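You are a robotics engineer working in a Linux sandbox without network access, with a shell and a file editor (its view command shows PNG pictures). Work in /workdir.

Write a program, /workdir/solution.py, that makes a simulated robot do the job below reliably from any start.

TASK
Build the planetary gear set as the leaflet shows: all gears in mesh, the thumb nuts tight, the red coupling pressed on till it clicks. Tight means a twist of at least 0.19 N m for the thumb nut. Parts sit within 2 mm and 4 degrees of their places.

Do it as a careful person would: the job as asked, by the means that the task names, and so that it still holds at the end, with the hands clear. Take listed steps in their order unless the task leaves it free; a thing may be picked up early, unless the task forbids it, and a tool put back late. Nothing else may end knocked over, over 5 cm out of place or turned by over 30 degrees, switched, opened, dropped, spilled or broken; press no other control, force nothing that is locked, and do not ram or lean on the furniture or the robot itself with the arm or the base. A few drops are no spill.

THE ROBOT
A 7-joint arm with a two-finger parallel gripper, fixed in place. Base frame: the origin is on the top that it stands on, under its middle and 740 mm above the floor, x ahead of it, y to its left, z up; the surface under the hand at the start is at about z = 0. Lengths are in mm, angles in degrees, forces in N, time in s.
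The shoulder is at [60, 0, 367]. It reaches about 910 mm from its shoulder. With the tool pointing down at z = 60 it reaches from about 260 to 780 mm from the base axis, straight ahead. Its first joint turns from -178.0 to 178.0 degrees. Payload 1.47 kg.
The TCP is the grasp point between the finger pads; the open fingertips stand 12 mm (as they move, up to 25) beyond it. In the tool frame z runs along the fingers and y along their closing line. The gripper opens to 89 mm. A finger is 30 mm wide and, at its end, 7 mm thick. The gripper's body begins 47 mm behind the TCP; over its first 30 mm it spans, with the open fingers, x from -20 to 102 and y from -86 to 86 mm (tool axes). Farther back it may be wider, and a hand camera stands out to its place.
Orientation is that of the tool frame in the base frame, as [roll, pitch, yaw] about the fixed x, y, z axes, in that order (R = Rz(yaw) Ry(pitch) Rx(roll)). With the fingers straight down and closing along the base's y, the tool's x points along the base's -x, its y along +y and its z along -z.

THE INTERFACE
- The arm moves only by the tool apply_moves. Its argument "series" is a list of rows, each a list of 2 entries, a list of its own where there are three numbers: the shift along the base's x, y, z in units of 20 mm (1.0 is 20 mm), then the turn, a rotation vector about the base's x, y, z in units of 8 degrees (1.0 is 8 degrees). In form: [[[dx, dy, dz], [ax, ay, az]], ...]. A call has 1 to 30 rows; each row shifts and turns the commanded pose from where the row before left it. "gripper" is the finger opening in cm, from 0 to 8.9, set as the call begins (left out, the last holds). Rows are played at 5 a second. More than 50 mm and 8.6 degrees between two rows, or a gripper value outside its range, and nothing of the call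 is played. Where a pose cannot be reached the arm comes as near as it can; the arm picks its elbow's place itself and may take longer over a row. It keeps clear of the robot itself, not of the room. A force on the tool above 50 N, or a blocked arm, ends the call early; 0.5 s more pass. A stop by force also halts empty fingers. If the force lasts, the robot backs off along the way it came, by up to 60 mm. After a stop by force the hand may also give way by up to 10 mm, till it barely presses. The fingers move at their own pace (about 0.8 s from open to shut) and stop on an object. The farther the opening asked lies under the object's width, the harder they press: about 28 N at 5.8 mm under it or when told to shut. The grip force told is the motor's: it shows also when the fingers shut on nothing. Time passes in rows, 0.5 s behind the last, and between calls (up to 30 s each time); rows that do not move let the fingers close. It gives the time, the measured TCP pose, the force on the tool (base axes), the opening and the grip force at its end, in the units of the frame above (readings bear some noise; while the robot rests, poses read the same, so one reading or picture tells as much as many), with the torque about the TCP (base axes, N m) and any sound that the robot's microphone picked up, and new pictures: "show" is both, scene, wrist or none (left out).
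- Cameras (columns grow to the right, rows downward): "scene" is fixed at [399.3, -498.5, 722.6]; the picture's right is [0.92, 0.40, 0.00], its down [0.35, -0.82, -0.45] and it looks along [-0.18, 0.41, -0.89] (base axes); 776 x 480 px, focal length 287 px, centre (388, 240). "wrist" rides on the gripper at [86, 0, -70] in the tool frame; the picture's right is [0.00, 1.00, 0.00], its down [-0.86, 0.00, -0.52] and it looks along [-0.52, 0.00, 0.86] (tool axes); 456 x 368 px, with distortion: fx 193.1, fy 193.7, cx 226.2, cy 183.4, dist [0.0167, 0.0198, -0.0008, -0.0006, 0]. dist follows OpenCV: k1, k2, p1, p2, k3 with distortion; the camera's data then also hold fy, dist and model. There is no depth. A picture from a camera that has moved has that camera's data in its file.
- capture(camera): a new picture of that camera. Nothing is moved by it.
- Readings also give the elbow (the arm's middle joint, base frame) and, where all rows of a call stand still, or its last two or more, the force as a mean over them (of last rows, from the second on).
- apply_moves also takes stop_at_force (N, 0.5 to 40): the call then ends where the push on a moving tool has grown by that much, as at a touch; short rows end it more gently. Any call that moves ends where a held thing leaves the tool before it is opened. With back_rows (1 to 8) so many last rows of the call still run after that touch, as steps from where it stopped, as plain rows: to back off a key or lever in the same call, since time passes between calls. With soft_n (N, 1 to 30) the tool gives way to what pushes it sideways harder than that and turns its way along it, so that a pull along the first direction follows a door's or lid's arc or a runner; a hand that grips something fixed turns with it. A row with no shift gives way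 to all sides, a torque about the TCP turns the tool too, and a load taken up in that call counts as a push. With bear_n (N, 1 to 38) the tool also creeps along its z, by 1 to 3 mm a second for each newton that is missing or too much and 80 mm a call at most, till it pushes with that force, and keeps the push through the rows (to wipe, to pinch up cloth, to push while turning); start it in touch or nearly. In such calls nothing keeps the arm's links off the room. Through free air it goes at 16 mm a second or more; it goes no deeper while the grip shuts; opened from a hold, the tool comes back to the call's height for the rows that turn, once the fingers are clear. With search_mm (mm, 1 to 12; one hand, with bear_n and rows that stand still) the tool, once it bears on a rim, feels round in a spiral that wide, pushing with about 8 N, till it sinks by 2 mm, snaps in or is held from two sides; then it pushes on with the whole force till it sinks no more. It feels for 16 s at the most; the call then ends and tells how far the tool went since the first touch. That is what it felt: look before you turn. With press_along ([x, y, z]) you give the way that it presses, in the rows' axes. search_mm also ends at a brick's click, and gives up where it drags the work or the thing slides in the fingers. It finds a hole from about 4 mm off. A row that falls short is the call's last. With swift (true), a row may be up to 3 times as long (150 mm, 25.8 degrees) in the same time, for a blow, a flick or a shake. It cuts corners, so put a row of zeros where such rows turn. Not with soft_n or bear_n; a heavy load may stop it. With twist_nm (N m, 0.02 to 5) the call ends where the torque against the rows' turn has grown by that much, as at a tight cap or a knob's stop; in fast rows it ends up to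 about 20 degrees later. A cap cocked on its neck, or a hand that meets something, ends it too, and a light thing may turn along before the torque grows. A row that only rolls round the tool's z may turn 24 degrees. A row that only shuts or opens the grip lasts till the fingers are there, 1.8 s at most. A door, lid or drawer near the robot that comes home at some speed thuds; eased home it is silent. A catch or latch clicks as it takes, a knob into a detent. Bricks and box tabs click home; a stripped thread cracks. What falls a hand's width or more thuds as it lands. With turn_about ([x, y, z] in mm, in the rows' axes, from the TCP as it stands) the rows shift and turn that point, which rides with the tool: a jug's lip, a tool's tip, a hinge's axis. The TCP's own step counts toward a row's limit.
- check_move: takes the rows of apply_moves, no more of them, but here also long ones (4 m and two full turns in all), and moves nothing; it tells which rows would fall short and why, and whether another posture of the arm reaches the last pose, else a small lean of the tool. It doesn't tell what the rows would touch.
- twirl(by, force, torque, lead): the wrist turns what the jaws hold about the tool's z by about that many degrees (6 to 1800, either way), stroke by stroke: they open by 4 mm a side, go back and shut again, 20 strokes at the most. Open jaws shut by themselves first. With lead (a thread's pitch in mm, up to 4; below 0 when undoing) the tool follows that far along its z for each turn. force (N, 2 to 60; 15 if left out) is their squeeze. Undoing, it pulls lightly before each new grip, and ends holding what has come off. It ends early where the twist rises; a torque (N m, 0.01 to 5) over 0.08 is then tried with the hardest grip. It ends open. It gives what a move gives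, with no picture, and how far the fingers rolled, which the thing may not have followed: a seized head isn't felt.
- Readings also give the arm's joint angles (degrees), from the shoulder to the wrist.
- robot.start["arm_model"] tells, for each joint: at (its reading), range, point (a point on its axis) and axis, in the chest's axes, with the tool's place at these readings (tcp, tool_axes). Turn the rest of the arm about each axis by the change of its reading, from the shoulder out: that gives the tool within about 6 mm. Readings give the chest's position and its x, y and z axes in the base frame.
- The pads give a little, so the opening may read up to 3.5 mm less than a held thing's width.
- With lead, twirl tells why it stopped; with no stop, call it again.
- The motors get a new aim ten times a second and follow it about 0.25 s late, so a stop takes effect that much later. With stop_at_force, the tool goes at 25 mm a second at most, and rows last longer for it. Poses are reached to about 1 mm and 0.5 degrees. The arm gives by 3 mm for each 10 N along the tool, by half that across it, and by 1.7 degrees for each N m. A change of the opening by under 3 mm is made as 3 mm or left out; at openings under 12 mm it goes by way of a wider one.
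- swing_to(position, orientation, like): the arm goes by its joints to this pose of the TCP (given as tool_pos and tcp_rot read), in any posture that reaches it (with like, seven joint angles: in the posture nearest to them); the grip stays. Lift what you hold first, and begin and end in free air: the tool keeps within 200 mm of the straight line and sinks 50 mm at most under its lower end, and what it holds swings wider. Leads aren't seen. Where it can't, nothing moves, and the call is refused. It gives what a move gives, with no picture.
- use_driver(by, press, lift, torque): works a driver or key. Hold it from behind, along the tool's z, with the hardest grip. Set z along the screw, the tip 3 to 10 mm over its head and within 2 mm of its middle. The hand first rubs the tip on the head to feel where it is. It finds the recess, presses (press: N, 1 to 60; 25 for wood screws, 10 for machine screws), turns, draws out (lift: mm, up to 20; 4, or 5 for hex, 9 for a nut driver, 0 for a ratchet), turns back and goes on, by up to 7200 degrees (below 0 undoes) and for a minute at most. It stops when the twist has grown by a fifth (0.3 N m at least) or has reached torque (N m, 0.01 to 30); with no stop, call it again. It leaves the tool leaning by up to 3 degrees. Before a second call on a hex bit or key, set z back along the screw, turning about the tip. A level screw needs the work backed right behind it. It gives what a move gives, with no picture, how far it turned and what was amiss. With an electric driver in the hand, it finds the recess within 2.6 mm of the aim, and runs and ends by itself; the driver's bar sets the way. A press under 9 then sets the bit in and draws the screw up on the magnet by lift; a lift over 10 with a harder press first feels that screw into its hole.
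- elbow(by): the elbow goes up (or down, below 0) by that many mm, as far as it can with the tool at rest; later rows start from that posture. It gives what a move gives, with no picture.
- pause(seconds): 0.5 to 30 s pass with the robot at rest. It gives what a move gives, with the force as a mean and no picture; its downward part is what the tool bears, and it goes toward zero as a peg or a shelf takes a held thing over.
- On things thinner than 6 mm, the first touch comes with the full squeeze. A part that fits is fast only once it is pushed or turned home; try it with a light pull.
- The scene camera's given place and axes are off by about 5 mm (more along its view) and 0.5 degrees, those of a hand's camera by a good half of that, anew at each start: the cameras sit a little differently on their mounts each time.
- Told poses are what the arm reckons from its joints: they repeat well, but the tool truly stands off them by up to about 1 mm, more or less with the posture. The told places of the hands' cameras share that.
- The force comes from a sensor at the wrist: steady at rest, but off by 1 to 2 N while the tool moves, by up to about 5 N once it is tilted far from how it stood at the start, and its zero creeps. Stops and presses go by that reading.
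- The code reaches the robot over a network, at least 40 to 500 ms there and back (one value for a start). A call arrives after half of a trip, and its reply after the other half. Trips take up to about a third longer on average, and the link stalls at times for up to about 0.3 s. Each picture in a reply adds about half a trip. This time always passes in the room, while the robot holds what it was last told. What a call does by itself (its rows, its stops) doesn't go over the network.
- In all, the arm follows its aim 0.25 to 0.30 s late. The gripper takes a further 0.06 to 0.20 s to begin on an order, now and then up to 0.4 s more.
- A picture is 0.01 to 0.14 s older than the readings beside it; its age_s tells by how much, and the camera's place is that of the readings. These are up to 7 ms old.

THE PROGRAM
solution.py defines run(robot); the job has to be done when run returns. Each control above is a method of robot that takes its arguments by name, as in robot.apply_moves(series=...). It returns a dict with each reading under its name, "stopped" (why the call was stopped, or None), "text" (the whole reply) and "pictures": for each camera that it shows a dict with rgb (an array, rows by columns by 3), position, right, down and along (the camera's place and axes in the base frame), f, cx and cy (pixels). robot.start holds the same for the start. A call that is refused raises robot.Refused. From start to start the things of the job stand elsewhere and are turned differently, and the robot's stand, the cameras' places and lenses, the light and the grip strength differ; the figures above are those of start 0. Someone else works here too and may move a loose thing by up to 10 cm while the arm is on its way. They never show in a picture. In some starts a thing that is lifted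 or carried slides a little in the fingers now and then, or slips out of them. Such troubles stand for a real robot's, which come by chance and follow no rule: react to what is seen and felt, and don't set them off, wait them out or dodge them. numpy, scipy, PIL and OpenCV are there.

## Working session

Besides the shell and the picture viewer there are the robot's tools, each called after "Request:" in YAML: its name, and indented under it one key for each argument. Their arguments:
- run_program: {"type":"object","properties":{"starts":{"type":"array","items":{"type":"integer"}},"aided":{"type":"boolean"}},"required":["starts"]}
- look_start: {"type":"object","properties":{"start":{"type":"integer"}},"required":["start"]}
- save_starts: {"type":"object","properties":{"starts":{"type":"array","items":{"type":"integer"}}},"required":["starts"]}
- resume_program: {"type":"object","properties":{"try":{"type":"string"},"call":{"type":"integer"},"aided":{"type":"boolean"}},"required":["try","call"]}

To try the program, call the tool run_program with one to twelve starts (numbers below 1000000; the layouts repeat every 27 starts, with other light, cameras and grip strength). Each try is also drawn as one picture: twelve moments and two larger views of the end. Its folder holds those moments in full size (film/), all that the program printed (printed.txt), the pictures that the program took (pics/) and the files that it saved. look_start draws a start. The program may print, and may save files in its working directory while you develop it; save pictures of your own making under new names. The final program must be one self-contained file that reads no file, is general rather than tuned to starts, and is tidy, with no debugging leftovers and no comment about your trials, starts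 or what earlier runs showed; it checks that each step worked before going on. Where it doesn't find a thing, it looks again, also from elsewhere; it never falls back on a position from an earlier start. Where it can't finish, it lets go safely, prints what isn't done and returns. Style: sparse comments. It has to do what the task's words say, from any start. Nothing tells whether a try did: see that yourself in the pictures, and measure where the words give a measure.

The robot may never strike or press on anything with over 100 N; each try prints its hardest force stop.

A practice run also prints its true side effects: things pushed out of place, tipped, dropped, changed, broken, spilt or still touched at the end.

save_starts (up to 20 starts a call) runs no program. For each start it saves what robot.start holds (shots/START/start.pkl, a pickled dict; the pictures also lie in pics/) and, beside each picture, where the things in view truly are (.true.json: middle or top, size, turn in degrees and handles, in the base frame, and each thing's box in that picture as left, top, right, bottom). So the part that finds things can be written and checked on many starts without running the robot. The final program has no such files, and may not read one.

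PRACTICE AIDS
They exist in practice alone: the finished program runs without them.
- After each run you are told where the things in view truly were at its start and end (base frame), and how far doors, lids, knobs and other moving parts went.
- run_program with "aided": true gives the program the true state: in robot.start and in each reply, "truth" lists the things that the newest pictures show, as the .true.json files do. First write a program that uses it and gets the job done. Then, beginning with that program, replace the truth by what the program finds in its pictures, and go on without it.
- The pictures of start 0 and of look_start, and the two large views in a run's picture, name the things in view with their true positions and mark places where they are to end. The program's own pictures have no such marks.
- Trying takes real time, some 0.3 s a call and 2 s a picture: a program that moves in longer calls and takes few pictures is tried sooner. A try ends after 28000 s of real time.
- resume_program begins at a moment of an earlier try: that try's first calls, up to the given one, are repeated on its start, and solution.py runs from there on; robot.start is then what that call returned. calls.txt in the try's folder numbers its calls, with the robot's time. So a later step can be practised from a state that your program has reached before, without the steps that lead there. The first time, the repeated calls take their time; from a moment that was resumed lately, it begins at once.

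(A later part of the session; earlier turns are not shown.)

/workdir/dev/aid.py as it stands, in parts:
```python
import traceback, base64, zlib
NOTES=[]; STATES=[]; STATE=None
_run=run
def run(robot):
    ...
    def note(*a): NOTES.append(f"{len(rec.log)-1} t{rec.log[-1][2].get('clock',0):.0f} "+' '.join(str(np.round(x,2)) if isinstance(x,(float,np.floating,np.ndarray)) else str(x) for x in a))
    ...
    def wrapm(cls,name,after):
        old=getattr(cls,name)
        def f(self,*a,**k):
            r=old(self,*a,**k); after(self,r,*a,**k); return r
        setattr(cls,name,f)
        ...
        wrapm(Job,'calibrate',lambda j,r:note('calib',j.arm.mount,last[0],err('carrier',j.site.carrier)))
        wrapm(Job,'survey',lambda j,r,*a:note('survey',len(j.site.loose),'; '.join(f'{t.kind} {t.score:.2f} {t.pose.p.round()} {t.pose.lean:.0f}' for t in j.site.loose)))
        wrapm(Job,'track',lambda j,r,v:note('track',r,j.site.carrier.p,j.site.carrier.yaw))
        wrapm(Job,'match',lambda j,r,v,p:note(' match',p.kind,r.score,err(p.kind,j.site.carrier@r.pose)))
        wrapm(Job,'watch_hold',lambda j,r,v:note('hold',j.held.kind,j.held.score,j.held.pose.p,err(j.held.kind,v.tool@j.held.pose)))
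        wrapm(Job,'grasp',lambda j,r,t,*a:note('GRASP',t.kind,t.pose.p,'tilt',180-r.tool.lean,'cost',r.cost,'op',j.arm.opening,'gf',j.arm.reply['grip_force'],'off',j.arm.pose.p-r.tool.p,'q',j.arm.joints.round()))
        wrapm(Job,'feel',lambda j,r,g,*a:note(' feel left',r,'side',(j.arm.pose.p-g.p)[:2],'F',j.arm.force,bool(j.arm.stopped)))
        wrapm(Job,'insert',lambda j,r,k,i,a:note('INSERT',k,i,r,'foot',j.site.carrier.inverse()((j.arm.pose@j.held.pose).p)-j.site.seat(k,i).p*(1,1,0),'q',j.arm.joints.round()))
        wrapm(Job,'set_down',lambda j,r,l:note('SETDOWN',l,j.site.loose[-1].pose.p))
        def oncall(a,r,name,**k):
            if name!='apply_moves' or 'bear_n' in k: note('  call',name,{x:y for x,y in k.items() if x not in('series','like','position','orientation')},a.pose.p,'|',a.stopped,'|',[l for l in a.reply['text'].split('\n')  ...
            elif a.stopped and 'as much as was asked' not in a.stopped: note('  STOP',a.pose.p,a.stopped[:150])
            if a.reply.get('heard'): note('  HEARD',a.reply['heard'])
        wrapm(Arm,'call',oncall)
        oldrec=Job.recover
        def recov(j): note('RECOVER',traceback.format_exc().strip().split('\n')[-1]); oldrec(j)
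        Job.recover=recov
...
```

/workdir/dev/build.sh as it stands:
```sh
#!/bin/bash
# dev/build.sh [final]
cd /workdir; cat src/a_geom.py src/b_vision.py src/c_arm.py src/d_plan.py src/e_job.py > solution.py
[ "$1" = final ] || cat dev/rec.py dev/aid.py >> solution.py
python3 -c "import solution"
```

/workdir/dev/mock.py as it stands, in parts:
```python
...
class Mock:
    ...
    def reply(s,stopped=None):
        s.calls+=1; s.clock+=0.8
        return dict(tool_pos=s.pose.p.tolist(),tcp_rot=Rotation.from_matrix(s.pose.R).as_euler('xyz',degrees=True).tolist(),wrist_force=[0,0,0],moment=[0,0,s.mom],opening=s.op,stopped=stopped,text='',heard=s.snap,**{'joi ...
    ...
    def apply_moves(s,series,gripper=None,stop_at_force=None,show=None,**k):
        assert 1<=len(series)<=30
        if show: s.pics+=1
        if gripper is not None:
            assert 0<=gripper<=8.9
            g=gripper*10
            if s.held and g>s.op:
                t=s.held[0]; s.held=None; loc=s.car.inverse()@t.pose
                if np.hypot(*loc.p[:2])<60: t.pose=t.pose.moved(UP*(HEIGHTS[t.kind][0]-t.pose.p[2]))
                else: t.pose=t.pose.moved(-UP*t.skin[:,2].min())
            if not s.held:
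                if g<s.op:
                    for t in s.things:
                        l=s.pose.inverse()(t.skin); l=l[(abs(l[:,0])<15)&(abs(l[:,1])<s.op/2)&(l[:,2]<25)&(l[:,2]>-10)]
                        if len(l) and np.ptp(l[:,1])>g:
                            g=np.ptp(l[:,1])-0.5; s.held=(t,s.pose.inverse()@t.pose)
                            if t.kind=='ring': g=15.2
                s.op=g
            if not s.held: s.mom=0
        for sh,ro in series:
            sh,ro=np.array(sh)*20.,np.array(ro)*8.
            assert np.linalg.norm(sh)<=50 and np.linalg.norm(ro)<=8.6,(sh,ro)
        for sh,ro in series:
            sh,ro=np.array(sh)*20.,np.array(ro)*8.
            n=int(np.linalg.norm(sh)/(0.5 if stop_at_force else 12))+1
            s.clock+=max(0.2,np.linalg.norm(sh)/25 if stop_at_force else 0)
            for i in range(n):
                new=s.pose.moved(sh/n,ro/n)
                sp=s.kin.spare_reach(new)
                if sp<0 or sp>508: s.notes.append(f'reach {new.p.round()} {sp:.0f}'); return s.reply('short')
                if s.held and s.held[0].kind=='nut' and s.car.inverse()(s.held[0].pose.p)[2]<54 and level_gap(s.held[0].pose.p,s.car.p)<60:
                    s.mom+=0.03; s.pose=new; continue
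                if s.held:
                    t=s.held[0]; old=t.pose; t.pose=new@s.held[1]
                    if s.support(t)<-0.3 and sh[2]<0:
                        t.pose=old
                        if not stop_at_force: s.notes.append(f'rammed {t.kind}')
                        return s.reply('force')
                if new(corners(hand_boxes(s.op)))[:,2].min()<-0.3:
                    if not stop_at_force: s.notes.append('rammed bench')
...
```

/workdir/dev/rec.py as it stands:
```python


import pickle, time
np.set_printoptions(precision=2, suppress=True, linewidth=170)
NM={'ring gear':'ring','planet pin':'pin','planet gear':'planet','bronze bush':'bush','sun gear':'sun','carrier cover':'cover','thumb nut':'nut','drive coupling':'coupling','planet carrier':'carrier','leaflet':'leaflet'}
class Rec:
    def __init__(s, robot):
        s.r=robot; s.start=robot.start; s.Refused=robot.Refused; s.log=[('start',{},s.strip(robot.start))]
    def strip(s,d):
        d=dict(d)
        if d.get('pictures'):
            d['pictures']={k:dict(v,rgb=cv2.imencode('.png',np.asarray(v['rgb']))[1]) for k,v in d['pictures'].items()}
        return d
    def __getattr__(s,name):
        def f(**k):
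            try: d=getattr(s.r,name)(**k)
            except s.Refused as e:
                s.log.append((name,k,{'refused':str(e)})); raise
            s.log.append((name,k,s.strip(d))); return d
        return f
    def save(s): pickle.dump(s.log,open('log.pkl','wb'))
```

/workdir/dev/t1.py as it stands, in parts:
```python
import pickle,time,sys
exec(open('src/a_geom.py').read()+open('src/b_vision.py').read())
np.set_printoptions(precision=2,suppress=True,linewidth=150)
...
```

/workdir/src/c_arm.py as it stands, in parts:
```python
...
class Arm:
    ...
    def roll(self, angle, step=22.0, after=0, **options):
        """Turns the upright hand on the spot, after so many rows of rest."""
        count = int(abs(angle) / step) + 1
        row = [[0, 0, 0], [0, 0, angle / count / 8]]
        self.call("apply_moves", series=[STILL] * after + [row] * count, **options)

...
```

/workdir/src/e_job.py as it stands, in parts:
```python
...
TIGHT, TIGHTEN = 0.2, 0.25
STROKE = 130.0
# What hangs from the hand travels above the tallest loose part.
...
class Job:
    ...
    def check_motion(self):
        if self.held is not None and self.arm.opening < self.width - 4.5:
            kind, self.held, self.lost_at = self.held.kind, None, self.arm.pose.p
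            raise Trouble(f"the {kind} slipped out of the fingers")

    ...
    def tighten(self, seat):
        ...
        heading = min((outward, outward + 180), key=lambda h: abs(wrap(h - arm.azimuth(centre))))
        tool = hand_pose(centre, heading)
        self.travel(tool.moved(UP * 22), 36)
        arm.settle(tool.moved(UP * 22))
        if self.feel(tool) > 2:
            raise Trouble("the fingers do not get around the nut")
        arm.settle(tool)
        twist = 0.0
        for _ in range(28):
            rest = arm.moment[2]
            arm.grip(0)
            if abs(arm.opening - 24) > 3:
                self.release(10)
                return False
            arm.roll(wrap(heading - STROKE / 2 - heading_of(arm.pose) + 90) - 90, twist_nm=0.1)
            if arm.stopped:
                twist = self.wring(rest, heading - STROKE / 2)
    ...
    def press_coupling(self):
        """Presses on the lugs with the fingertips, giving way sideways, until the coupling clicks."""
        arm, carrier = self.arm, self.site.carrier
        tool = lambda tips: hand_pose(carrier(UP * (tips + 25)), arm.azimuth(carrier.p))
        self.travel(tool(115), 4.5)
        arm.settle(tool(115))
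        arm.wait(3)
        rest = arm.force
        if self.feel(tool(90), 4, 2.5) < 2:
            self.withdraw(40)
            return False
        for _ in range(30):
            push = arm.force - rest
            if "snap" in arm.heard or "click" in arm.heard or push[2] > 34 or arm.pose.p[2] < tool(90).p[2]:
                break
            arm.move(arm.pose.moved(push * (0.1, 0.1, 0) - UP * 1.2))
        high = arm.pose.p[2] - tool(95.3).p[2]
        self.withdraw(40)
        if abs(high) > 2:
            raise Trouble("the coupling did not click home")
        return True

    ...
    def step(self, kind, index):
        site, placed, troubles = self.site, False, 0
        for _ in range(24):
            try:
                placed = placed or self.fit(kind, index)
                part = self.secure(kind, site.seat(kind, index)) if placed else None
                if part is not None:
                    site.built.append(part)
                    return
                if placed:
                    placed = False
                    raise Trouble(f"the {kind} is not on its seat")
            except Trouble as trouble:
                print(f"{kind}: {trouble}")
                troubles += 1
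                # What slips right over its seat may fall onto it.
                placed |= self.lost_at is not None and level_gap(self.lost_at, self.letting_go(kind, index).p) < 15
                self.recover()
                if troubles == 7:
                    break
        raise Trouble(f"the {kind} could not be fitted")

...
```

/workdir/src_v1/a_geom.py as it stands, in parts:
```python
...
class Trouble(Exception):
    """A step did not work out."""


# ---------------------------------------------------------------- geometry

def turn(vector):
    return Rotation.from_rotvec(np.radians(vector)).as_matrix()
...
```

```bash
cd /workdir && python3 - <<'E'
def sub(path, old, new):
    s=open(path).read(); assert s.count(old)==1,(path,old,s.count(old)); open(path,'w').write(s.replace(old,new))
J='src/e_job.py'
sub('src/a_geom.py','''    """A step did not work out."""
''','''    """A step did not work out."""


class Slip(Trouble):
    """A part has left the fingers."""
''')
sub(J,'''            kind, self.held, self.lost_at = self.held.kind, None, self.arm.pose.p
            raise Trouble(f"the {kind} slipped out of the fingers")''','''            kind, self.held, self.lost_at = self.held.kind, None, self.arm.pose(self.held.middle)
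            raise Slip(f"the {kind} slipped out of the fingers")''')
sub(J,'''placed |= self.lost_at is not None and level_gap''','''placed |= isinstance(trouble, Slip) and level_gap''')
sub(J,'''        rest = arm.force
        if self.feel''','''        rest, arm.heard = arm.force, ""
        if self.feel''')
M='dev/mock.py'
sub(M,'''assert np.linalg.norm(sh)<=50 and np.linalg.norm(ro)<=8.6,(sh,ro)''','''assert np.linalg.norm(sh)<=50 and np.linalg.norm(ro)<=(24 if not sh.any() and not ro[:2].any() else 8.6),(sh,ro)''')
sub(M,'''                    s.mom+=0.03; s.pose=new; continue''','''                    t=s.held[0]; t.turned=getattr(t,'turned',0)-ro[2]/n; s.pose=new
                    s.mom=float(np.clip((t.turned-2200)*0.004,0,0.3))
                    if s.mom>k.get('twist_nm',9): return s.reply('twist')
                    continue''')
sub(M,'''if s.held and g>s.op:''','''if s.held and g>s.op+1:''')
sub('dev/aid.py',"lambda j,r,l:note('SETDOWN'","lambda j,r,l,*a:note('SETDOWN'")
sub('dev/aid.py',"        def oncall(","""        oldwring=Job.wring
        def wring(j,rest,last):
            n=len(rec.log); m0=j.arm.moment[2]; r=oldwring(j,rest,last)
            if EXTRA and len(j.site.built)==10 and r>TIGHTEN:
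                for _ in range(8): j.arm.roll(-3)
            note('wring',r,'rest',rest,m0,[(round(d['tcp_rot'][2],1),d['moment'][2]) for m,k,d in rec.log[n:]],'F',j.arm.force); return r
        Job.wring=wring
        wrapm(Job,'tighten',lambda j,r,s:note('TIGHTENED',r))
        wrapm(Job,'press_coupling',lambda j,r:note('PRESSED',r,j.arm.heard))
        def oncall(""")
sub('dev/aid.py',"STATE=None","STATE=None; EXTRA=True")
sub('dev/aid.py',"elif a.stopped and 'as much as was asked' not in a.stopped:","elif a.stopped and 'as much as was asked' not in a.stopped or np.linalg.norm(a.force)>12:")
sub('dev/aid.py',"a.stopped[:150])","a.force,(a.stopped or '')[:90])")
E
(python3 dev/mock.py $(seq 0 2 26) > /tmp/a.txt 2>&1 & python3 dev/mock.py $(seq 1 2 26) > /tmp/b.txt 2>&1; wait); cat /tmp/a.txt /tmp/b.txt | cut -c1-420
```

```text
== 0 14
The gear set is built.
   cpu 16 clock 836 calls 518 pics 74: planet r749 cost 19 tilt 15 lean 0>0; sun r777 cost 4 tilt 25 lean 0>0; setdown sun; cover r151 cost 23 tilt 25 lean 0>0; setdown cover; hand hits sun at [ 435. -316.   95.] held None
== 2 14
The gear set is built.
   cpu 16 clock 840 calls 519 pics 74: planet r115 cost 26 tilt 35 lean 0>0; setdown planet; sun r195 cost 2 tilt 20 lean 0>0; hand hits sun at [496. -52.  95.] held None; coupling r797 cost 12 tilt 35 lean 0>0; setdown coupling
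== 4 13
bush: no bush was found
bush: no bush was found
bush: no bush was found
bush: no bush was found
bush: no bush was found
bush: no bush was found
bush: no bush was found
Stopped: the bush could not be fitted. Not done: bush, pin, pin, pin, planet, planet, planet, sun, cover, nut, nut, nut, coupling
   cpu 8 clock 421 calls 265 pics 119: 
== 6 14
The gear set is built.
   cpu 16 clock 816 calls 504 pics 71: planet r222 cost 16 tilt 15 lean 0>0; cover r792 cost 25 tilt 30 lean 0>0; setdown cover; hand hits sun at [417. -77.  95.] held None
== 8 14
The gear set is built.
   cpu 17 clock 837 calls 514 pics 72: ring r775 cost 11 tilt 25 lean 0>0 drag; pin r209 cost 5 tilt 15 lean 0>0; planet r125 cost 26 tilt 35 lean 0>0; setdown planet; hand hits sun at [467.   6.  95.] held None; nut r233 cost 5 tilt 10 lean 0>0; nut r212 cost 7 tilt 15 lean 0>0
== 10 14
The gear set is built.
   cpu 25 clock 948 calls 579 pics 86: bush r106 cost 40 tilt 35 lean 0>0; setdown bush; pin r777 cost 9 tilt 25 lean 0>0; setdown pin; planet r767 cost 21 tilt 25 lean 0>0; setdown planet; sun r629 cost 83 tilt 0 lean 104>104; setdown sun; sun r650 cost 38 tilt 35 lean 104>0; cover r263 cost 13 tilt 10 lean 0>0; hand hits sun at [430. 362.  95.] held None; nut r805 cost 16 tilt 35 lean 0>0; setdown nut
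== 12 14
The gear set is built.
   cpu 16 clock 821 calls 504 pics 71: bush r154 cost 35 tilt 25 lean 0>0; setdown bush; planet r755 cost 19 tilt 20 lean 0>0; hand hits sun at [563. 185.  95.] held None; nut r722 cost 63 tilt 10 lean 0>0; nut r766 cost 10 tilt 20 lean 0>0
== 14 14
The gear set is built.
   cpu 20 clock 867 calls 534 pics 77: planet r147 cost 35 tilt 35 lean 0>0; setdown planet; hand hits sun at [481. -55.  95.] held None; nut r212 cost 7 tilt 15 lean 0>0; nut r162 cost 12 tilt 25 lean 0>0; setdown nut; hand hits sun at [424. -30.  95.] held None; coupling r771 cost 8 tilt 25 lean 0>0; setdown coupling
== 16 14
The gear set is built.
   cpu 14 clock 821 calls 504 pics 71: pin r227 cost 2 tilt 10 lean 0>0; sun r186 cost 3 tilt 20 lean 0>0; cover r821 cost 30 tilt 45 lean 0>0; setdown cover; hand hits sun at [497. 132.  95.] held None
== 18 14
The gear set is built.
   cpu 14 clock 791 calls 489 pics 68: sun r712 cost -2 tilt 5 lean 0>0; hand hits sun at [ 514. -146.   95.] held None; nut r749 cost 7 tilt 15 lean 0>0
== 20 14
The gear set is built.
   cpu 20 clock 839 calls 520 pics 74: pin r100 cost 32 tilt 40 lean 0>0; setdown pin; sun r191 cost 2 tilt 20 lean 0>0; cover r788 cost 24 tilt 30 lean 0>0; setdown cover; hand hits sun at [459.  25.  95.] held None
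== 22 14
The gear set is built.
   cpu 17 clock 847 calls 520 pics 74: bush r768 cost 35 tilt 20 lean 0>0; setdown bush; pin r330 cost 37 tilt 55 lean 97>0; pin hits planet at [ 223. -269.   32.]; setdown pin; sun r225 cost 0 tilt 15 lean 0>0; hand hits sun at [564. -53.  95.] held None; nut r219 cost 6 tilt 10 lean 0>0
== 24 14
The gear set is built.
   cpu 15 clock 822 calls 504 pics 71: pin r228 cost 2 tilt 10 lean 0>0; planet r217 cost 16 tilt 15 lean 0>0; cover r831 cost 35 tilt 45 lean 0>0; setdown cover; hand hits sun at [ 374. -394.   95.] held None; coupling r733 cost 4 tilt 10 lean 0>0
== 26 14
The gear set is built.
   cpu 19 clock 822 calls 504 pics 71: pin r718 cost 2 tilt 10 lean 0>0; sun r733 cost -0 tilt 10 lean 0>0; hand hits sun at [531.  96.  95.] held None; nut r735 cost 7 tilt 15 lean 0>0; coupling r187 cost 19 tilt 25 lean 0>0; setdown coupling
== 1 14
The gear set is built.
   cpu 18 clock 866 calls 534 pics 77: pin r780 cost 9 tilt 25 lean 0>0; setdown pin; planet r769 cost 21 tilt 25 lean 0>0; setdown planet; hand hits sun at [511.  -0.  95.] held None; nut r705 cost 4 tilt 5 lean 0>0; coupling r172 cost 18 tilt 30 lean 0>0; setdown coupling
== 3 14
The gear set is built.
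   cpu 17 clock 841 calls 519 pics 74: sun r220 cost 0 tilt 15 lean 0>0; cover r789 cost 24 tilt 30 lean 0>0; setdown cover; hand hits sun at [471. -66.  95.] held None; coupling r769 cost 8 tilt 25 lean 0>0; setdown coupling
== 5 14
The gear set is built.
   cpu 17 clock 846 calls 519 pics 74: bush r114 cost 37 tilt 35 lean 0>0; setdown bush; pin r715 cost 2 tilt 5 lean 0>0; planet r770 cost 21 tilt 25 lean 0>0; setdown planet; sun r728 cost -2 tilt 10 lean 0>0; cover r219 cost 16 tilt 15 lean 0>0; hand hits sun at [498. 132.  95.] held None
== 7 14
The gear set is built.
   cpu 16 clock 861 calls 529 pics 75: ring r778 cost 11 tilt 25 lean 0>0 drag; pin r221 cost 4 tilt 15 lean 0>0; planet r141 cost 26 tilt 35 lean 0>0; setdown planet; cover r726 cost 19 tilt 10 lean 0>0; setdown cover; hand hits sun at [486. -65.  95.] held None
== 9 14
The gear set is built.
   cpu 14 clock 791 calls 489 pics 68: pin r195 cost 6 tilt 20 lean 0>0; cover r762 cost 20 tilt 20 lean 0>0; hand hits sun at [ 329. -452.   95.] held None
== 11 14
The gear set is built.
   cpu 20 clock 826 calls 503 pics 71: pin r721 cost 2 tilt 10 lean 0>0; pin r743 cost 4 tilt 15 lean 0>0; sun r782 cost 4 tilt 25 lean 0>0; setdown sun; cover r198 cost 25 tilt 20 lean 0>0; hand hits sun at [457.  52.  95.] held None
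== 13 14
The gear set is built.
   cpu 16 clock 821 calls 504 pics 71: bush r223 cost 23 tilt 10 lean 0>0; setdown bush; pin r766 cost 6 tilt 20 lean 0>0; sun r771 cost 2 tilt 20 lean 0>0; hand hits sun at [503. 118.  95.] held None
== 15 14
The gear set is built.
   cpu 15 clock 814 calls 504 pics 71: pin r188 cost 6 tilt 20 lean 0>0; hand hits sun at [ 474. -153.   95.] held None; coupling r809 cost 15 tilt 40 lean 0>0; setdown coupling
== 17 14
The gear set is built.
   cpu 16 clock 826 calls 504 pics 71: pin r196 cost 9 tilt 20 lean 0>0; pin r194 cost 6 tilt 20 lean 0>0; planet r190 cost 21 tilt 20 lean 0>0; cover r810 cost 28 tilt 40 lean 0>0; setdown cover; hand hits sun at [514.  19.  95.] held None
== 19 14
The gear set is built.
   cpu 15 clock 824 calls 504 pics 71: pin r234 cost 1 tilt 10 lean 0>0; pin r195 cost 6 tilt 20 lean 0>0; sun r214 cost 0 tilt 15 lean 0>0; cover r783 cost 24 tilt 25 lean 0>0; setdown cover; hand hits sun at [463.  86.  95.] held None
== 21 14
The gear set is built.
   cpu 17 clock 835 calls 519 pics 74: cover r807 cost 28 tilt 35 lean 0>0; setdown cover; hand hits sun at [469.  17.  95.] held None; nut r216 cost 7 tilt 15 lean 0>0; nut r208 cost 7 tilt 15 lean 0>0; coupling r805 cost 14 tilt 40 lean 0>0; setdown coupling
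== 23 13
coupling: no coupling was found
coupling: no coupling was found
coupling: no coupling was found
coupling: no coupling was found
coupling: no coupling was found
coupling: no coupling was found
coupling: no coupling was found
Stopped: the coupling could not be fitted. Not done: coupling
   cpu 22 clock 1181 calls 732 pics 178: bush r802 cost 43 tilt 35 lean 0>0; setdown bush; pin r223 cost 3 tilt 10 lean 0>0; sun r212 cost 0 tilt 15 lean 0>0; cover r736 cost 16 tilt 15 lean 0>0; setdown cover; hand hits sun at [470. -31.  95.] held None; nut r162 cost 12 tilt 25 lean 0>0; setdown nut
== 25 14
The gear set is built.
   cpu 19 clock 846 calls 519 pics 74: planet r194 cost 21 tilt 20 lean 0>0; sun r223 cost 0 tilt 15 lean 0>0; cover r794 cost 59 tilt 45 lean 0>0; setdown cover; hand hits sun at [491. 160.  95.] held None; coupling r793 cost 12 tilt 35 lean 0>0; setdown coupling
```

```bash
cd /workdir && sed -i 's/^STROKE = 130.0/STROKE = 100.0/; s/for _ in range(28):/for _ in range(34):/' src/e_job.py && python3 dev/mock.py 18 | cut -c1-400 && dev/build.sh
```

```text
== 18 14
The gear set is built.
   cpu 13 clock 846 calls 527 pics 68: sun r712 cost -2 tilt 5 lean 0>0; nut r749 cost 7 tilt 15 lean 0>0
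```

Request:
run_program:
  starts: [20,10,22,24,4,23,5,14]
  aided: true

```text
start 20: the program ran to its end; ended at 1129 s after 452 calls; force stops 0; side effects: none; picture: runs/015_start20/film.png
truly, at the start (base frame, mm): planet carrier middle [491.0, 42.0, 32.0], turned 178.0 degrees; ring gear middle [673.0, 6.0, 7.0], turned -110.0 degrees; planet pin middle [505.0, 165.0, 25.0], turned 132.0 degrees; planet gear middle [291.0, 124.0, 12.0], turned -15.0 degrees; planet pin middle [158.0, 19.0, 25.0], turned 26.0 degrees; planet gear middle [406.0, 222.0, 12.0], turned -114.0 degrees; planet pin middle [378.0, -85.0, 25.0], turned -18.0 degrees; planet gear middle [303.0, -103.0, 12.0], turned 29.0 degrees; bronze bush middle [320.0, 29.0, 7.0], turned -3.0 degrees; sun gear middle [248.0, 31.0, 35.0], turned -34.0 degrees; carrier cover middle [846.0, 52.0, 9.0], turned -180.0 degrees; thumb nut middle [436.0, -106.0, 12.0], turned -171.0 degrees; thumb nut middle [607.0, 138.0, 12.0], turned 147.0 degrees; thumb nut middle [245.0, 181.0, 12.0], turned 1.0 degrees; drive coupling middle [651.0, 193.0, 13.0], turned 30.0 degrees
truly, at the end (base frame, mm): planet carrier middle [487.0, 41.0, 32.0], turned 178.0 degrees; ring gear middle [488.0, 40.0, 29.0], turned -77.0 degrees; planet pin middle [479.0, 28.0, 27.0], turned 150.0 degrees; planet gear middle [291.0, 124.0, 12.0], turned -15.0 degrees; planet pin middle [517.0, 56.0, 30.0], turned 52.0 degrees; planet gear middle [406.0, 222.0, 12.0], turned -114.0 degrees; planet pin middle [486.0, 7.0, 30.0], turned -1.0 degrees; planet gear middle [303.0, -103.0, 12.0], turned 29.0 degrees; bronze bush middle [487.0, 41.0, 14.0], turned 18.0 degrees; sun gear middle [248.0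, 31.0, 35.0], turned -34.0 degrees; carrier cover middle [846.0, 52.0, 9.0], turned -180.0 degrees; thumb nut middle [607.0, 138.0, 12.0], turned 147.0 degrees; thumb nut middle [245.0, 181.0, 12.0], turned 1.0 degrees; drive coupling middle [651.0, 193.0, 13.0], turned 30.0 degrees; leaflet middle [314.0, -240.0, 146.0], turned -139.0 degrees
pin: the pin slipped out of the fingers
pin: the pin is not on its seat
pin: the pin is not where it was seen
pin: the pin is not where it was seen
pin: the pin is not where it was seen
pin: no pin was found
pin: no pin was found
pin: no pin was found
pin: no pin was found
pin: no pin was found
pin: no pin was found
Stopped: the pin could not be fitted. Not done: pin, planet, planet, planet, sun, cover, nut, nut, nut, coupling

start 10: the program ran to its end; ended at 866 s after 477 calls; force stops 0; side effects: none; picture: runs/015_start10/film.png
truly, at the start (base frame, mm): planet carrier middle [418.0, 328.0, 32.0], turned 41.0 degrees; ring gear middle [300.0, 118.0, 7.0], turned 28.0 degrees; planet pin middle [459.0, 182.0, 25.0], turned 48.0 degrees; planet gear middle [248.0, 383.0, 12.0], turned 51.0 degrees; planet pin middle [721.0, 408.0, 25.0], turned 98.0 degrees; planet gear middle [583.0, 304.0, 12.0], turned 165.0 degrees; planet pin middle [312.0, 397.0, 25.0], turned -99.0 degrees; planet gear middle [575.0, 568.0, 12.0], turned 66.0 degrees; bronze bush middle [161.0, 33.0, 7.0], turned -23.0 degrees; sun gear middle [509.0, 450.0, 13.0], turned 88.0 degrees; carrier cover middle [159.0, 244.0, 9.0], turned 120.0 degrees; thumb nut middle [578.0, 397.0, 12.0], turned -18.0 degrees; thumb nut middle [383.0, 546.0, 12.0], turned -99.0 degrees; thumb nut middle [664.0, 533.0, 12.0], turned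 140.0 degrees; drive coupling middle [200.0, 346.0, 13.0], turned 163.0 degrees; leaflet middle [173.0, 535.0, 133.0], turned 42.0 degrees
truly, at the end (base frame, mm): planet carrier middle [418.0, 328.0, 32.0], turned 41.0 degrees; ring gear middle [418.0, 328.0, 29.0], turned 37.0 degrees; planet pin middle [396.0, 353.0, 30.0], turned 47.0 degrees; planet gear middle [396.0, 354.0, 34.0], turned 36.0 degrees; planet pin middle [451.0, 334.0, 30.0], turned 107.0 degrees; planet gear middle [407.0, 297.0, 34.0], turned 109.0 degrees; planet pin middle [407.0, 296.0, 30.0], turned -105.0 degrees; planet gear middle [451.0, 334.0, 34.0], turned 60.0 degrees; bronze bush middle [418.0, 327.0, 14.0], turned -22.0 degrees; sun gear middle [509.0, 450.0, 13.0], turned 88.0 degrees; carrier cover middle [159.0, 244.0, 9.0], turned 120.0 degrees; thumb nut middle [578.0, 397.0, 12.0], turned -18.0 degrees; thumb nut middle [383.0, 546.0, 12.0], turned -99.0 degrees; thumb nut middle [664.0, 533.0, 12.0], turned 140.0 degrees; drive coupling middle [200.0, 346.0, 13.0], turned 163.0 degrees; leaflet middle [171.0, 537.0, 133.0], turned 43.0 degrees
ring: the ring is not where it was seen
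planet: the planet slipped out of the fingers
sun: the sun is not where it was seen
sun: the sun is not where it was seen
sun: the sun is not where it was seen
sun: the sun is not where it was seen
sun: the sun is not where it was seen
sun: no sun was found
sun: no sun was found
Stopped: the sun could not be fitted. Not done: sun, cover, nut, nut, nut, coupling

start 22: the program ran to its end; ended at 599 s after 276 calls; force stops 0; side effects: none; picture: runs/015_start22/film.png
truly, at the start (base frame, mm): planet carrier middle [548.0, -21.0, 32.0], turned -93.0 degrees; ring gear middle [740.0, 13.0, 7.0], turned 48.0 degrees; planet pin middle [314.0, 7.0, 25.0], turned 136.0 degrees; planet gear middle [370.0, -96.0, 12.0], turned 6.0 degrees; planet pin middle [546.0, -156.0, 25.0], turned -123.0 degrees; planet gear middle [472.0, -167.0, 12.0], turned 32.0 degrees; planet pin middle [245.0, -273.0, 9.0], turned 169.0 degrees; planet gear middle [283.0, -282.0, 12.0], turned 94.0 degrees; bronze bush middle [811.0, -160.0, 7.0], turned 146.0 degrees; sun gear middle [272.0, 75.0, 35.0], turned 79.0 degrees; carrier cover middle [722.0, -164.0, 9.0], turned 103.0 degrees; thumb nut middle [243.0, -120.0, 12.0], turned 74.0 degrees; thumb nut middle [366.0, 12.0, 12.0], turned 95.0 degrees; thumb nut middle [442.0, -245.0, 12.0], turned 122.0 degrees; drive coupling middle [601.0, -168.0, 13.0], turned 137.0 degrees; leaflet middle [562.0, -423.0, 133.0], turned 180.0 degrees
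truly, at the end (base frame, mm): planet carrier middle [548.0, -21.0, 32.0], turned -93.0 degrees; ring gear middle [549.0, -21.0, 29.0], turned 66.0 degrees; planet pin middle [532.0, 10.0, 30.0], turned 103.0 degrees; planet gear middle [370.0, -96.0, 12.0], turned 6.0 degrees; planet pin middle [582.0, -22.0, 30.0], turned -138.0 degrees; planet gear middle [472.0, -167.0, 12.0], turned 32.0 degrees; planet pin middle [245.0, -273.0, 9.0], turned 169.0 degrees; planet gear middle [283.0, -282.0, 12.0], turned 94.0 degrees; bronze bush middle [548.0, -21.0, 14.0], turned 161.0 degrees; sun gear middle [272.0, 75.0, 35.0], turned 79.0 degrees; carrier cover middle [722.0, -164.0, 9.0], turned 103.0 degrees; thumb nut middle [243.0, -120.0, 12.0], turned 74.0 degrees; thumb nut middle [366.0, 12.0, 12.0], turned 95.0 degrees; thumb nut middle [442.0, -245.0, 12.0], turned 122.0 degrees; drive coupling middle [601.0, -168.0, 13.0], turned 137.0 degrees; leaflet middle [559.0, -429.0, 133.0], turned -179.0 degrees
pin: there is no room for the fingers at the pin
pin: there is no room for the fingers at the pin
pin: there is no room for the fingers at the pin
pin: there is no room for the fingers at the pin
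pin: there is no room for the fingers at the pin
pin: there is no room for the fingers at the pin
pin: there is no room for the fingers at the pin
Stopped: the pin could not be fitted. Not done: pin, planet, planet, planet, sun, cover, nut, nut, nut, coupling

start 24: the program ran to its end; ended at 1349 s after 669 calls; force stops 0; side effects: none; picture: runs/015_start24/film.png
truly, at the start (base frame, mm): planet carrier middle [385.0, -360.0, 32.0], turned -138.0 degrees; ring gear middle [509.0, -473.0, 7.0], turned 132.0 degrees; planet pin middle [292.0, -423.0, 25.0], turned 107.0 degrees; planet gear middle [274.0, 36.0, 12.0], turned 112.0 degrees; planet pin middle [446.0, -196.0, 25.0], turned -142.0 degrees; planet gear middle [520.0, -272.0, 12.0], turned -81.0 degrees; planet pin middle [62.0, -228.0, 25.0], turned -158.0 degrees; planet gear middle [210.0, -214.0, 12.0], turned 150.0 degrees; bronze bush middle [440.0, -566.0, 7.0], turned 139.0 degrees; sun gear middle [311.0, -38.0, 35.0], turned 35.0 degrees; carrier cover middle [629.0, -606.0, 9.0], turned 153.0 degrees; thumb nut middle [234.0, -348.0, 12.0], turned -119.0 degrees; thumb nut middle [361.0, -219.0, 12.0], turned -75.0 degrees; thumb nut middle [291.0, -127.0, 12.0], turned 75.0 degrees; drive coupling middle [651.0, -433.0, 13.0], turned -113.0 degrees; leaflet middle [168.0, -549.0, 133.0], turned 124.0 degrees
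truly, at the end (base frame, mm): planet carrier middle [385.0, -359.0, 32.0], turned -138.0 degrees; ring gear middle [386.0, -359.0, 29.0], turned 108.0 degrees; planet pin middle [396.0, -327.0, 30.0], turned 148.0 degrees; planet gear middle [352.0, -366.0, 34.0], turned 28.0 degrees; planet pin middle [408.0, -385.0, 30.0], turned -112.0 degrees; planet gear middle [408.0, -385.0, 34.0], turned -163.0 degrees; planet pin middle [353.0, -366.0, 30.0], turned -101.0 degrees; carrier cover middle [386.0, -360.0, 56.0], turned 102.0 degrees; thumb nut middle [374.0, -394.0, 65.0], turned 178.0 degrees; thumb nut middle [421.0, -352.0, 65.0], turned -39.0 degrees; thumb nut middle [361.0, -333.0, 65.0], turned 39.0 degrees; drive coupling middle [386.0, -360.0, 83.0], turned -123.0 degrees; leaflet middle [168.0, -549.0, 133.0], turned 124.0 degrees
The gear set is built.

start 4: the program ran to its end; ended at 1327 s after 672 calls; force stops 0; side effects: none; picture: runs/015_start4/film.png
truly, at the start (base frame, mm): planet carrier middle [474.0, 53.0, 32.0], turned 1.0 degrees; ring gear middle [699.0, 124.0, 7.0], turned -67.0 degrees; planet pin middle [443.0, -76.0, 25.0], turned 167.0 degrees; planet gear middle [517.0, -90.0, 12.0], turned 174.0 degrees; planet pin middle [313.0, 214.0, 25.0], turned 25.0 degrees; planet gear middle [275.0, 131.0, 12.0], turned 40.0 degrees; planet pin middle [391.0, -75.0, 25.0], turned 97.0 degrees; planet gear middle [215.0, 32.0, 12.0], turned -140.0 degrees; sun gear middle [272.0, -50.0, 40.0], turned 20.0 degrees; carrier cover middle [696.0, -58.0, 9.0], turned -167.0 degrees; thumb nut middle [339.0, 17.0, 12.0], turned -24.0 degrees; thumb nut middle [221.0, 201.0, 12.0], turned -169.0 degrees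; thumb nut middle [366.0, 73.0, 12.0], turned -155.0 degrees; drive coupling middle [836.0, 134.0, 13.0], turned -143.0 degrees; leaflet middle [527.0, -266.0, 133.0], turned -171.0 degrees
truly, at the end (base frame, mm): planet carrier middle [472.0, 53.0, 32.0], turned 2.0 degrees; ring gear middle [473.0, 53.0, 29.0], turned -21.0 degrees; planet pin middle [471.0, 87.0, 30.0], turned 171.0 degrees; planet gear middle [471.0, 87.0, 34.0], turned 159.0 degrees; planet pin middle [502.0, 37.0, 30.0], turned -14.0 degrees; planet gear middle [443.0, 35.0, 34.0], turned -31.0 degrees; planet pin middle [443.0, 36.0, 30.0], turned 87.0 degrees; planet gear middle [502.0, 37.0, 34.0], turned -80.0 degrees; carrier cover middle [472.0, 53.0, 56.0], turned -118.0 degrees; thumb nut middle [440.0, 71.0, 65.0], turned -66.0 degrees; thumb nut middle [473.0, 18.0, 65.0], turned -152.0 degrees; thumb nut middle [503.0, 72.0, 65.0], turned -171.0 degrees; drive coupling middle [472.0, 53.0, 83.0], turned -142.0 degrees; leaflet middle [527.0, -266.0, 133.0], turned -171.0 degrees
ring: the ring is not where it was seen
The gear set is built.

start 23: the program ran to its end; ended at 700 s after 274 calls; force stops 0; side effects: none; picture: runs/015_start23/film.png
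truly, at the start (base frame, mm): planet carrier middle [497.0, -7.0, 32.0], turned -169.0 degrees; ring gear middle [682.0, 131.0, 7.0], turned 166.0 degrees; planet pin middle [316.0, 131.0, 25.0], turned 138.0 degrees; planet gear middle [284.0, 64.0, 12.0], turned 167.0 degrees; planet pin middle [237.0, 136.0, 25.0], turned -92.0 degrees; planet gear middle [552.0, 192.0, 12.0], turned -141.0 degrees; planet pin middle [354.0, 34.0, 25.0], turned 41.0 degrees; planet gear middle [472.0, 123.0, 12.0], turned -132.0 degrees; bronze bush middle [836.0, 201.0, 7.0], turned 35.0 degrees; sun gear middle [210.0, -150.0, 35.0], turned 55.0 degrees; carrier cover middle [790.0, -96.0, 9.0], turned 34.0 degrees; thumb nut middle [199.0, 84.0, 12.0], turned 167.0 degrees; thumb nut middle [372.0, 167.0, 12.0], turned 19.0 degrees; thumb nut middle [396.0, 111.0, 12.0], turned 47.0 degrees
truly, at the end (base frame, mm): planet carrier middle [497.0, -7.0, 32.0], turned -169.0 degrees; ring gear middle [489.0, -15.0, 31.0], turned 103.0 degrees; planet pin middle [316.0, 131.0, 25.0], turned 138.0 degrees; planet gear middle [284.0, 64.0, 12.0], turned 167.0 degrees; planet pin middle [237.0, 136.0, 25.0], turned -92.0 degrees; planet gear middle [552.0, 192.0, 12.0], turned -141.0 degrees; planet pin middle [354.0, 34.0, 25.0], turned 41.0 degrees; planet gear middle [472.0, 123.0, 12.0], turned -132.0 degrees; bronze bush middle [836.0, 201.0, 7.0], turned 35.0 degrees; sun gear middle [210.0, -150.0, 35.0], turned 55.0 degrees; carrier cover middle [790.0, -96.0, 9.0], turned 34.0 degrees; thumb nut middle [199.0, 84.0, 12.0], turned 167.0 degrees; thumb nut middle [372.0, 167.0, 12.0], turned 19.0 degrees; thumb nut middle [396.0, 111.0, 12.0], turned 47.0 degrees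; drive coupling middle [829.0, 44.0, 13.0], turned -61.0 degrees; leaflet middle [498.0, -223.0, 133.0], turned -180.0 degrees
ring: the ring is not on its seat
ring: no ring was found
ring: no ring was found
ring: no ring was found
ring: no ring was found
ring: no ring was found
ring: no ring was found
Stopped: the ring could not be fitted. Not done: ring, bush, pin, pin, pin, planet, planet, planet, sun, cover, nut, nut, nut, coupling

start 5: the program ran to its end; ended at 1759 s after 844 calls; force stops 0; side effects: none; picture: runs/015_start5/film.png
truly, at the start (base frame, mm): planet carrier middle [476.0, 104.0, 32.0], turned 22.0 degrees; ring gear middle [333.0, -95.0, 7.0], turned 29.0 degrees; planet pin middle [511.0, -133.0, 25.0], turned -108.0 degrees; planet gear middle [663.0, -8.0, 12.0], turned 102.0 degrees; planet pin middle [624.0, 70.0, 25.0], turned -113.0 degrees; planet gear middle [524.0, -70.0, 12.0], turned 26.0 degrees; planet pin middle [770.0, -86.0, 25.0], turned 49.0 degrees; planet gear middle [829.0, 30.0, 12.0], turned 76.0 degrees; bronze bush middle [172.0, -20.0, 7.0], turned -55.0 degrees; sun gear middle [748.0, 239.0, 35.0], turned -32.0 degrees; carrier cover middle [223.0, 146.0, 9.0], turned -162.0 degrees; thumb nut middle [707.0, 73.0, 12.0], turned -106.0 degrees; thumb nut middle [598.0, -123.0, 12.0], turned 11.0 degrees; thumb nut middle [673.0, -102.0, 12.0], turned 85.0 degrees; drive coupling middle [345.0, 148.0, 13.0], turned -23.0 degrees; leaflet middle [477.0, 347.0, 133.0], turned 1.0 degrees
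truly, at the end (base frame, mm): planet carrier middle [475.0, 103.0, 32.0], turned 21.0 degrees; ring gear middle [475.0, 103.0, 29.0], turned 53.0 degrees; planet pin middle [462.0, 135.0, 30.0], turned -102.0 degrees; planet gear middle [454.0, 76.0, 34.0], turned 19.0 degrees; planet pin middle [508.0, 98.0, 30.0], turned 167.0 degrees; planet gear middle [462.0, 135.0, 34.0], turned 21.0 degrees; planet pin middle [454.0, 76.0, 30.0], turned -37.0 degrees; planet gear middle [508.0, 98.0, 34.0], turned 140.0 degrees; carrier cover middle [475.0, 103.0, 56.0], turned 141.0 degrees; thumb nut middle [488.0, 69.0, 65.0], turned 163.0 degrees; thumb nut middle [497.0, 131.0, 65.0], turned 38.0 degrees; thumb nut middle [439.0, 108.0, 65.0], turned 77.0 degrees; drive coupling middle [475.0, 103.0, 83.0], turned -35.0 degrees; leaflet middle [477.0, 347.0, 133.0], turned 1.0 degrees
pin: the pin slipped out of the fingers
nut: the fingers missed the nut
The gear set is built.

start 14: the program ran to its end; ended at 763 s after 329 calls; force stops 0; side effects: none; picture: runs/015_start14/film.png
truly, at the start (base frame, mm): planet carrier middle [460.0, -26.0, 32.0], turned -84.0 degrees; ring gear middle [648.0, 13.0, 7.0], turned 98.0 degrees; planet pin middle [304.0, -253.0, 25.0], turned -94.0 degrees; planet gear middle [428.0, -153.0, 12.0], turned -12.0 degrees; planet pin middle [192.0, -259.0, 25.0], turned -10.0 degrees; planet gear middle [362.0, -186.0, 12.0], turned 89.0 degrees; planet pin middle [504.0, -183.0, 25.0], turned -56.0 degrees; planet gear middle [164.0, -104.0, 12.0], turned -72.0 degrees; bronze bush middle [346.0, -35.0, 7.0], turned 4.0 degrees; sun gear middle [295.0, -146.0, 35.0], turned -38.0 degrees; carrier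 cover middle [615.0, -189.0, 9.0], turned -156.0 degrees; thumb nut middle [225.0, -172.0, 12.0], turned -110.0 degrees; thumb nut middle [266.0, -51.0, 12.0], turned 147.0 degrees; thumb nut middle [210.0, 61.0, 12.0], turned 122.0 degrees; drive coupling middle [827.0, -76.0, 13.0], turned -168.0 degrees
truly, at the end (base frame, mm): planet carrier middle [460.0, -26.0, 32.0], turned -84.0 degrees; ring gear middle [460.0, -25.0, 29.0], turned 91.0 degrees; planet pin middle [440.0, 2.0, 30.0], turned -109.0 degrees; planet gear middle [428.0, -153.0, 12.0], turned -12.0 degrees; planet pin middle [196.0, -234.0, 15.0], turned -7.0 degrees; planet gear middle [362.0, -186.0, 12.0], turned 89.0 degrees; planet pin middle [493.0, -22.0, 30.0], turned -77.0 degrees; planet gear middle [164.0, -104.0, 12.0], turned -72.0 degrees; bronze bush middle [460.0, -26.0, 14.0], turned 17.0 degrees; sun gear middle [295.0, -146.0, 35.0], turned -38.0 degrees; carrier cover middle [615.0, -189.0, 9.0], turned -156.0 degrees; thumb nut middle [225.0, -172.0, 12.0], turned -110.0 degrees; thumb nut middle [266.0, -51.0, 12.0], turned 147.0 degrees; thumb nut middle [210.0, 61.0, 12.0], turned 122.0 degrees; drive coupling middle [827.0, -76.0, 13.0], turned -168.0 degrees
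pin: the pin slipped out of the fingers
pin: the pin is not where it was seen
pin: the pin is not where it was seen
pin: no pin was found
pin: no pin was found
pin: no pin was found
pin: no pin was found
Stopped: the pin could not be fitted. Not done: pin, planet, planet, planet, sun, cover, nut, nut, nut, coupling
```

```bash
cd /workdir
for s in 24 4 5; do echo == $s; grep "wring\|PRESSED\|HEARD\|STOP" runs/015_start$s/notes.txt | cut -c1-330; done
```

```text
== 24
357 t719   STOP [ 372.9 -393.9   94.9] [-1.1 -0.3  0.9] stopped in row 5: the torque grew by the amount asked; the commanded pose is now the measu
358 t720 wring 0.1 rest 0.0 -0.09 [(-159.5, 0.1)] F [-1.1 -0.2  0.9]
361 t726   STOP [ 373.2 -394.    95. ] [0.4 0.1 0.6] stopped in row 2: the torque grew by the amount asked; the commanded pose is now the measu
370 t736 wring 0.39 rest 0.0 0.04 [(-68.7, 0.39), (-71.6, 0.45), (-74.6, 0.41), (-77.6, 0.31), (-81.0, 0.31), (-83.9, 0.27), (-86.8, 0.25), (-90.0, 0.22), (-92.9, 0.19)] F [-0.8 -0.1  0.9]
471 t935   STOP [ 420.9 -352.3   95.2] [-0.6  0.3  1.4] stopped in row 5: the torque grew by the amount asked; the commanded pose is now the measu
478 t943 wring 0.29 rest 0.0 -0.07 [(-5.8, 0.14), (-7.8, 0.11), (-9.8, 0.13), (-11.8, 0.18), (-13.6, 0.15), (-15.6, 0.19), (-17.5, 0.29)] F [-0.1 -0.4  1.1]
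576 t1138   STOP [ 361.8 -333.    95.6] [-0.7  0.   1. ] stopped in row 2: the torque grew by the amount asked; the commanded pose is now the measu
581 t1144 wring 0.26 rest 0.0 -0.12 [(-21.9, 0.11), (-23.7, 0.14), (-25.5, 0.17), (-27.5, 0.2), (-29.4, 0.26)] F [-0.7 -0.8  0.9]
660 t1336   STOP [ 386.1 -360.   124.9] [-2.2  2.9 13.4] 
661 t1337   STOP [ 386.2 -359.9  124.5] [-2.   2.6 14.9] 
662 t1338   STOP [ 386.3 -359.7  124.3] [-2.3  2.9 16.6] 
663 t1339   STOP [ 386.5 -359.5  123.7] [-3.1  3.6 18.9] 
664 t1340   STOP [ 386.2 -359.3  121.7] [-0.8  0.6 12.4] 
665 t1342   STOP [ 386.3 -359.7  120. ] [-2.1  2.4 14.9] 
665 t1342   HEARD snap
666 t1343   STOP [ 384.4 -357.5  147.1] [-0.5 -0.1  1.3] stopped in row 4: the held thing left the tool; the commanded pose is now the measured one
666 t1343 PRESSED True snap
== 4
391 t784   STOP [502.8  72.6  94.3] [-1.8  1.3 -0.4] stopped in row 3: the torque grew by the amount asked; the commanded pose is now the measu
404 t800 wring 0.26 rest 0.0 -0.14 [(49.8, 0.14), (47.8, 0.18), (46.0, 0.17), (43.8, 0.22), (41.9, 0.26), (39.1, 0.25), (36.0, 0.36), (33.3, 0.39), (30.4, 0.46), (27.1, 0.4), (23.9, 0.38), (20.9, 0.34), (17.9, 0.34)] F [-0.5 -0.5 -0.2]
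503 t996   STOP [440.4  69.9  94.6] [-0.6  1.   0.1] stopped in row 5: the torque grew by the amount asked; the commanded pose is now the measu
507 t1000 wring 0.14 rest 0.0 -0.1 [(-73.0, 0.11), (-75.1, 0.12), (-77.1, 0.11), (-78.9, 0.14)] F [-0.2  0.4 -0.4]
510 t1006   STOP [441.2  70.5  94.4] [ 0.8  1.4 -0.4] stopped in row 3: the torque grew by the amount asked; the commanded pose is now the measu
512 t1008 wring 0.26 rest 0.02 -0.32 [(1.6, 0.05), (0.1, 0.28)] F [ 2.2 -0.8 -0.2]
608 t1203   STOP [472.8  16.9  94.8] [-0.6  1.  -0.1] stopped in row 5: the torque grew by the amount asked; the commanded pose is now the measu
608 t1203 wring -0.02 rest 0.0 -0.02 [] F [-0.6  1.  -0.1]
611 t1208   STOP [474.1  16.6  95.1] [ 1.6 -0.3  0.2] stopped in row 2: the torque grew by the amount asked; the commanded pose is now the measu
612 t1210 wring 0.32 rest 0.0 0.05 [(136.8, 0.32)] F [ 2.3 -0.4  0.1]
664 t1316   STOP [473.5  51.4 124.6] [-2.2 -1.9 13.2] 
665 t1317   STOP [473.7  51.1 124.2] [-3.2 -1.9 15. ] 
666 t1318   STOP [474.  51. 124.] [-3.1 -2.5 16.9] 
667 t1319   STOP [474.   50.5 123.6] [-3.1 -1.9 18.1] 
668 t1320   STOP [473.5  51.1 119.8] [-1.1 -0.4 12. ] 
668 t1320   HEARD snap
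669 t1322   STOP [471.4  51.2 128.6] [-0.3  0.2 -0.1] stopped in row 4: the held thing left the tool; the commanded pose is now the measured one
669 t1322 PRESSED True snap
== 5
116 t240   STOP [624.3  71.2 109.1] [-0.4  0.  -0.7] stopped in row 1: the held thing left the tool; the commanded pose is now the measured one
555 t1199   STOP [498.1 131.   95.5] [ 0.1 -1.4 -0.7] stopped in row 5: the torque grew by the amount asked; the commanded pose is now the measu
558 t1202 wring 0.17 rest 0.0 -0.11 [(5.9, 0.13), (4.0, 0.13), (2.0, 0.17)] F [-0.1 -0.8 -0.4]
561 t1208   STOP [496.8 130.8  95.7] [-0.9 -1.4 -0.3] stopped in row 2: the torque grew by the amount asked; the commanded pose is now the measu
570 t1218 wring 0.3 rest -0.01 -0.01 [(99.8, 0.29), (97.0, 0.31), (94.0, 0.3), (90.8, 0.25), (87.8, 0.26), (84.7, 0.17), (81.8, 0.19), (78.7, 0.16), (75.6, 0.12)] F [ 0.2 -0.7 -0.4]
674 t1426   STOP [439.5 108.6  95.8] [-0.2  0.2 -1. ] stopped in row 3: the torque grew by the amount asked; the commanded pose is now the measu
677 t1429 wring 0.27 rest 0.0 -0.18 [(12.5, 0.19), (10.4, 0.19), (8.4, 0.27)] F [ 0.1 -1.4 -0.6]
781 t1652   STOP [487.8  69.6  95. ] [-0.3  1.5 -0.9] stopped in row 5: the torque grew by the amount asked; the commanded pose is now the measu
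798 t1671 wring 0.19 rest -0.01 -0.04 [(-85.9, 0.07), (-87.8, 0.07), (-89.9, 0.05), (-91.7, 0.15), (-93.7, 0.18), (-95.7, 0.12), (-97.5, 0.15), (-99.8, 0.18), (-101.7, 0.15), (-103.8, 0.14), (-106.0, 0.11), (-108.0, 0.07), (-110.1, 0.07), (-112.2, 0.03), (-113.8, 0.03), (-116.2, 0.0), (-118.2, -0.05)] F [-2.7  0.5 -0.2]
801 t1677   STOP [488.2  69.1  94.9] [ 1.   0.2 -1. ] stopped in row 3: the torque grew by the amount asked; the commanded pose is now the measu
803 t1679 wring 0.34 rest -0.02 -0.13 [(-39.2, 0.15), (-41.0, 0.32)] F [ 0.3 -1.1 -1.1]
836 t1748   STOP [475.4 102.7 125.1] [-3.3 -1.2 12.4] 
837 t1749   STOP [475.5 103.2 124.4] [-3.4 -2.1 14. ] 
838 t1750   STOP [475.4 103.  124.2] [-3.6 -1.5 16.2] 
839 t1751   STOP [475.5 102.9 123.9] [-4.3 -1.6 18. ] 
840 t1752   HEARD snap
841 t1754   STOP [472.4 102.5 152.1] [ 0.  -0.8 -1.4] stopped in row 4: the held thing left the tool; the commanded pose is now the measured one
841 t1754 PRESSED True snap
```

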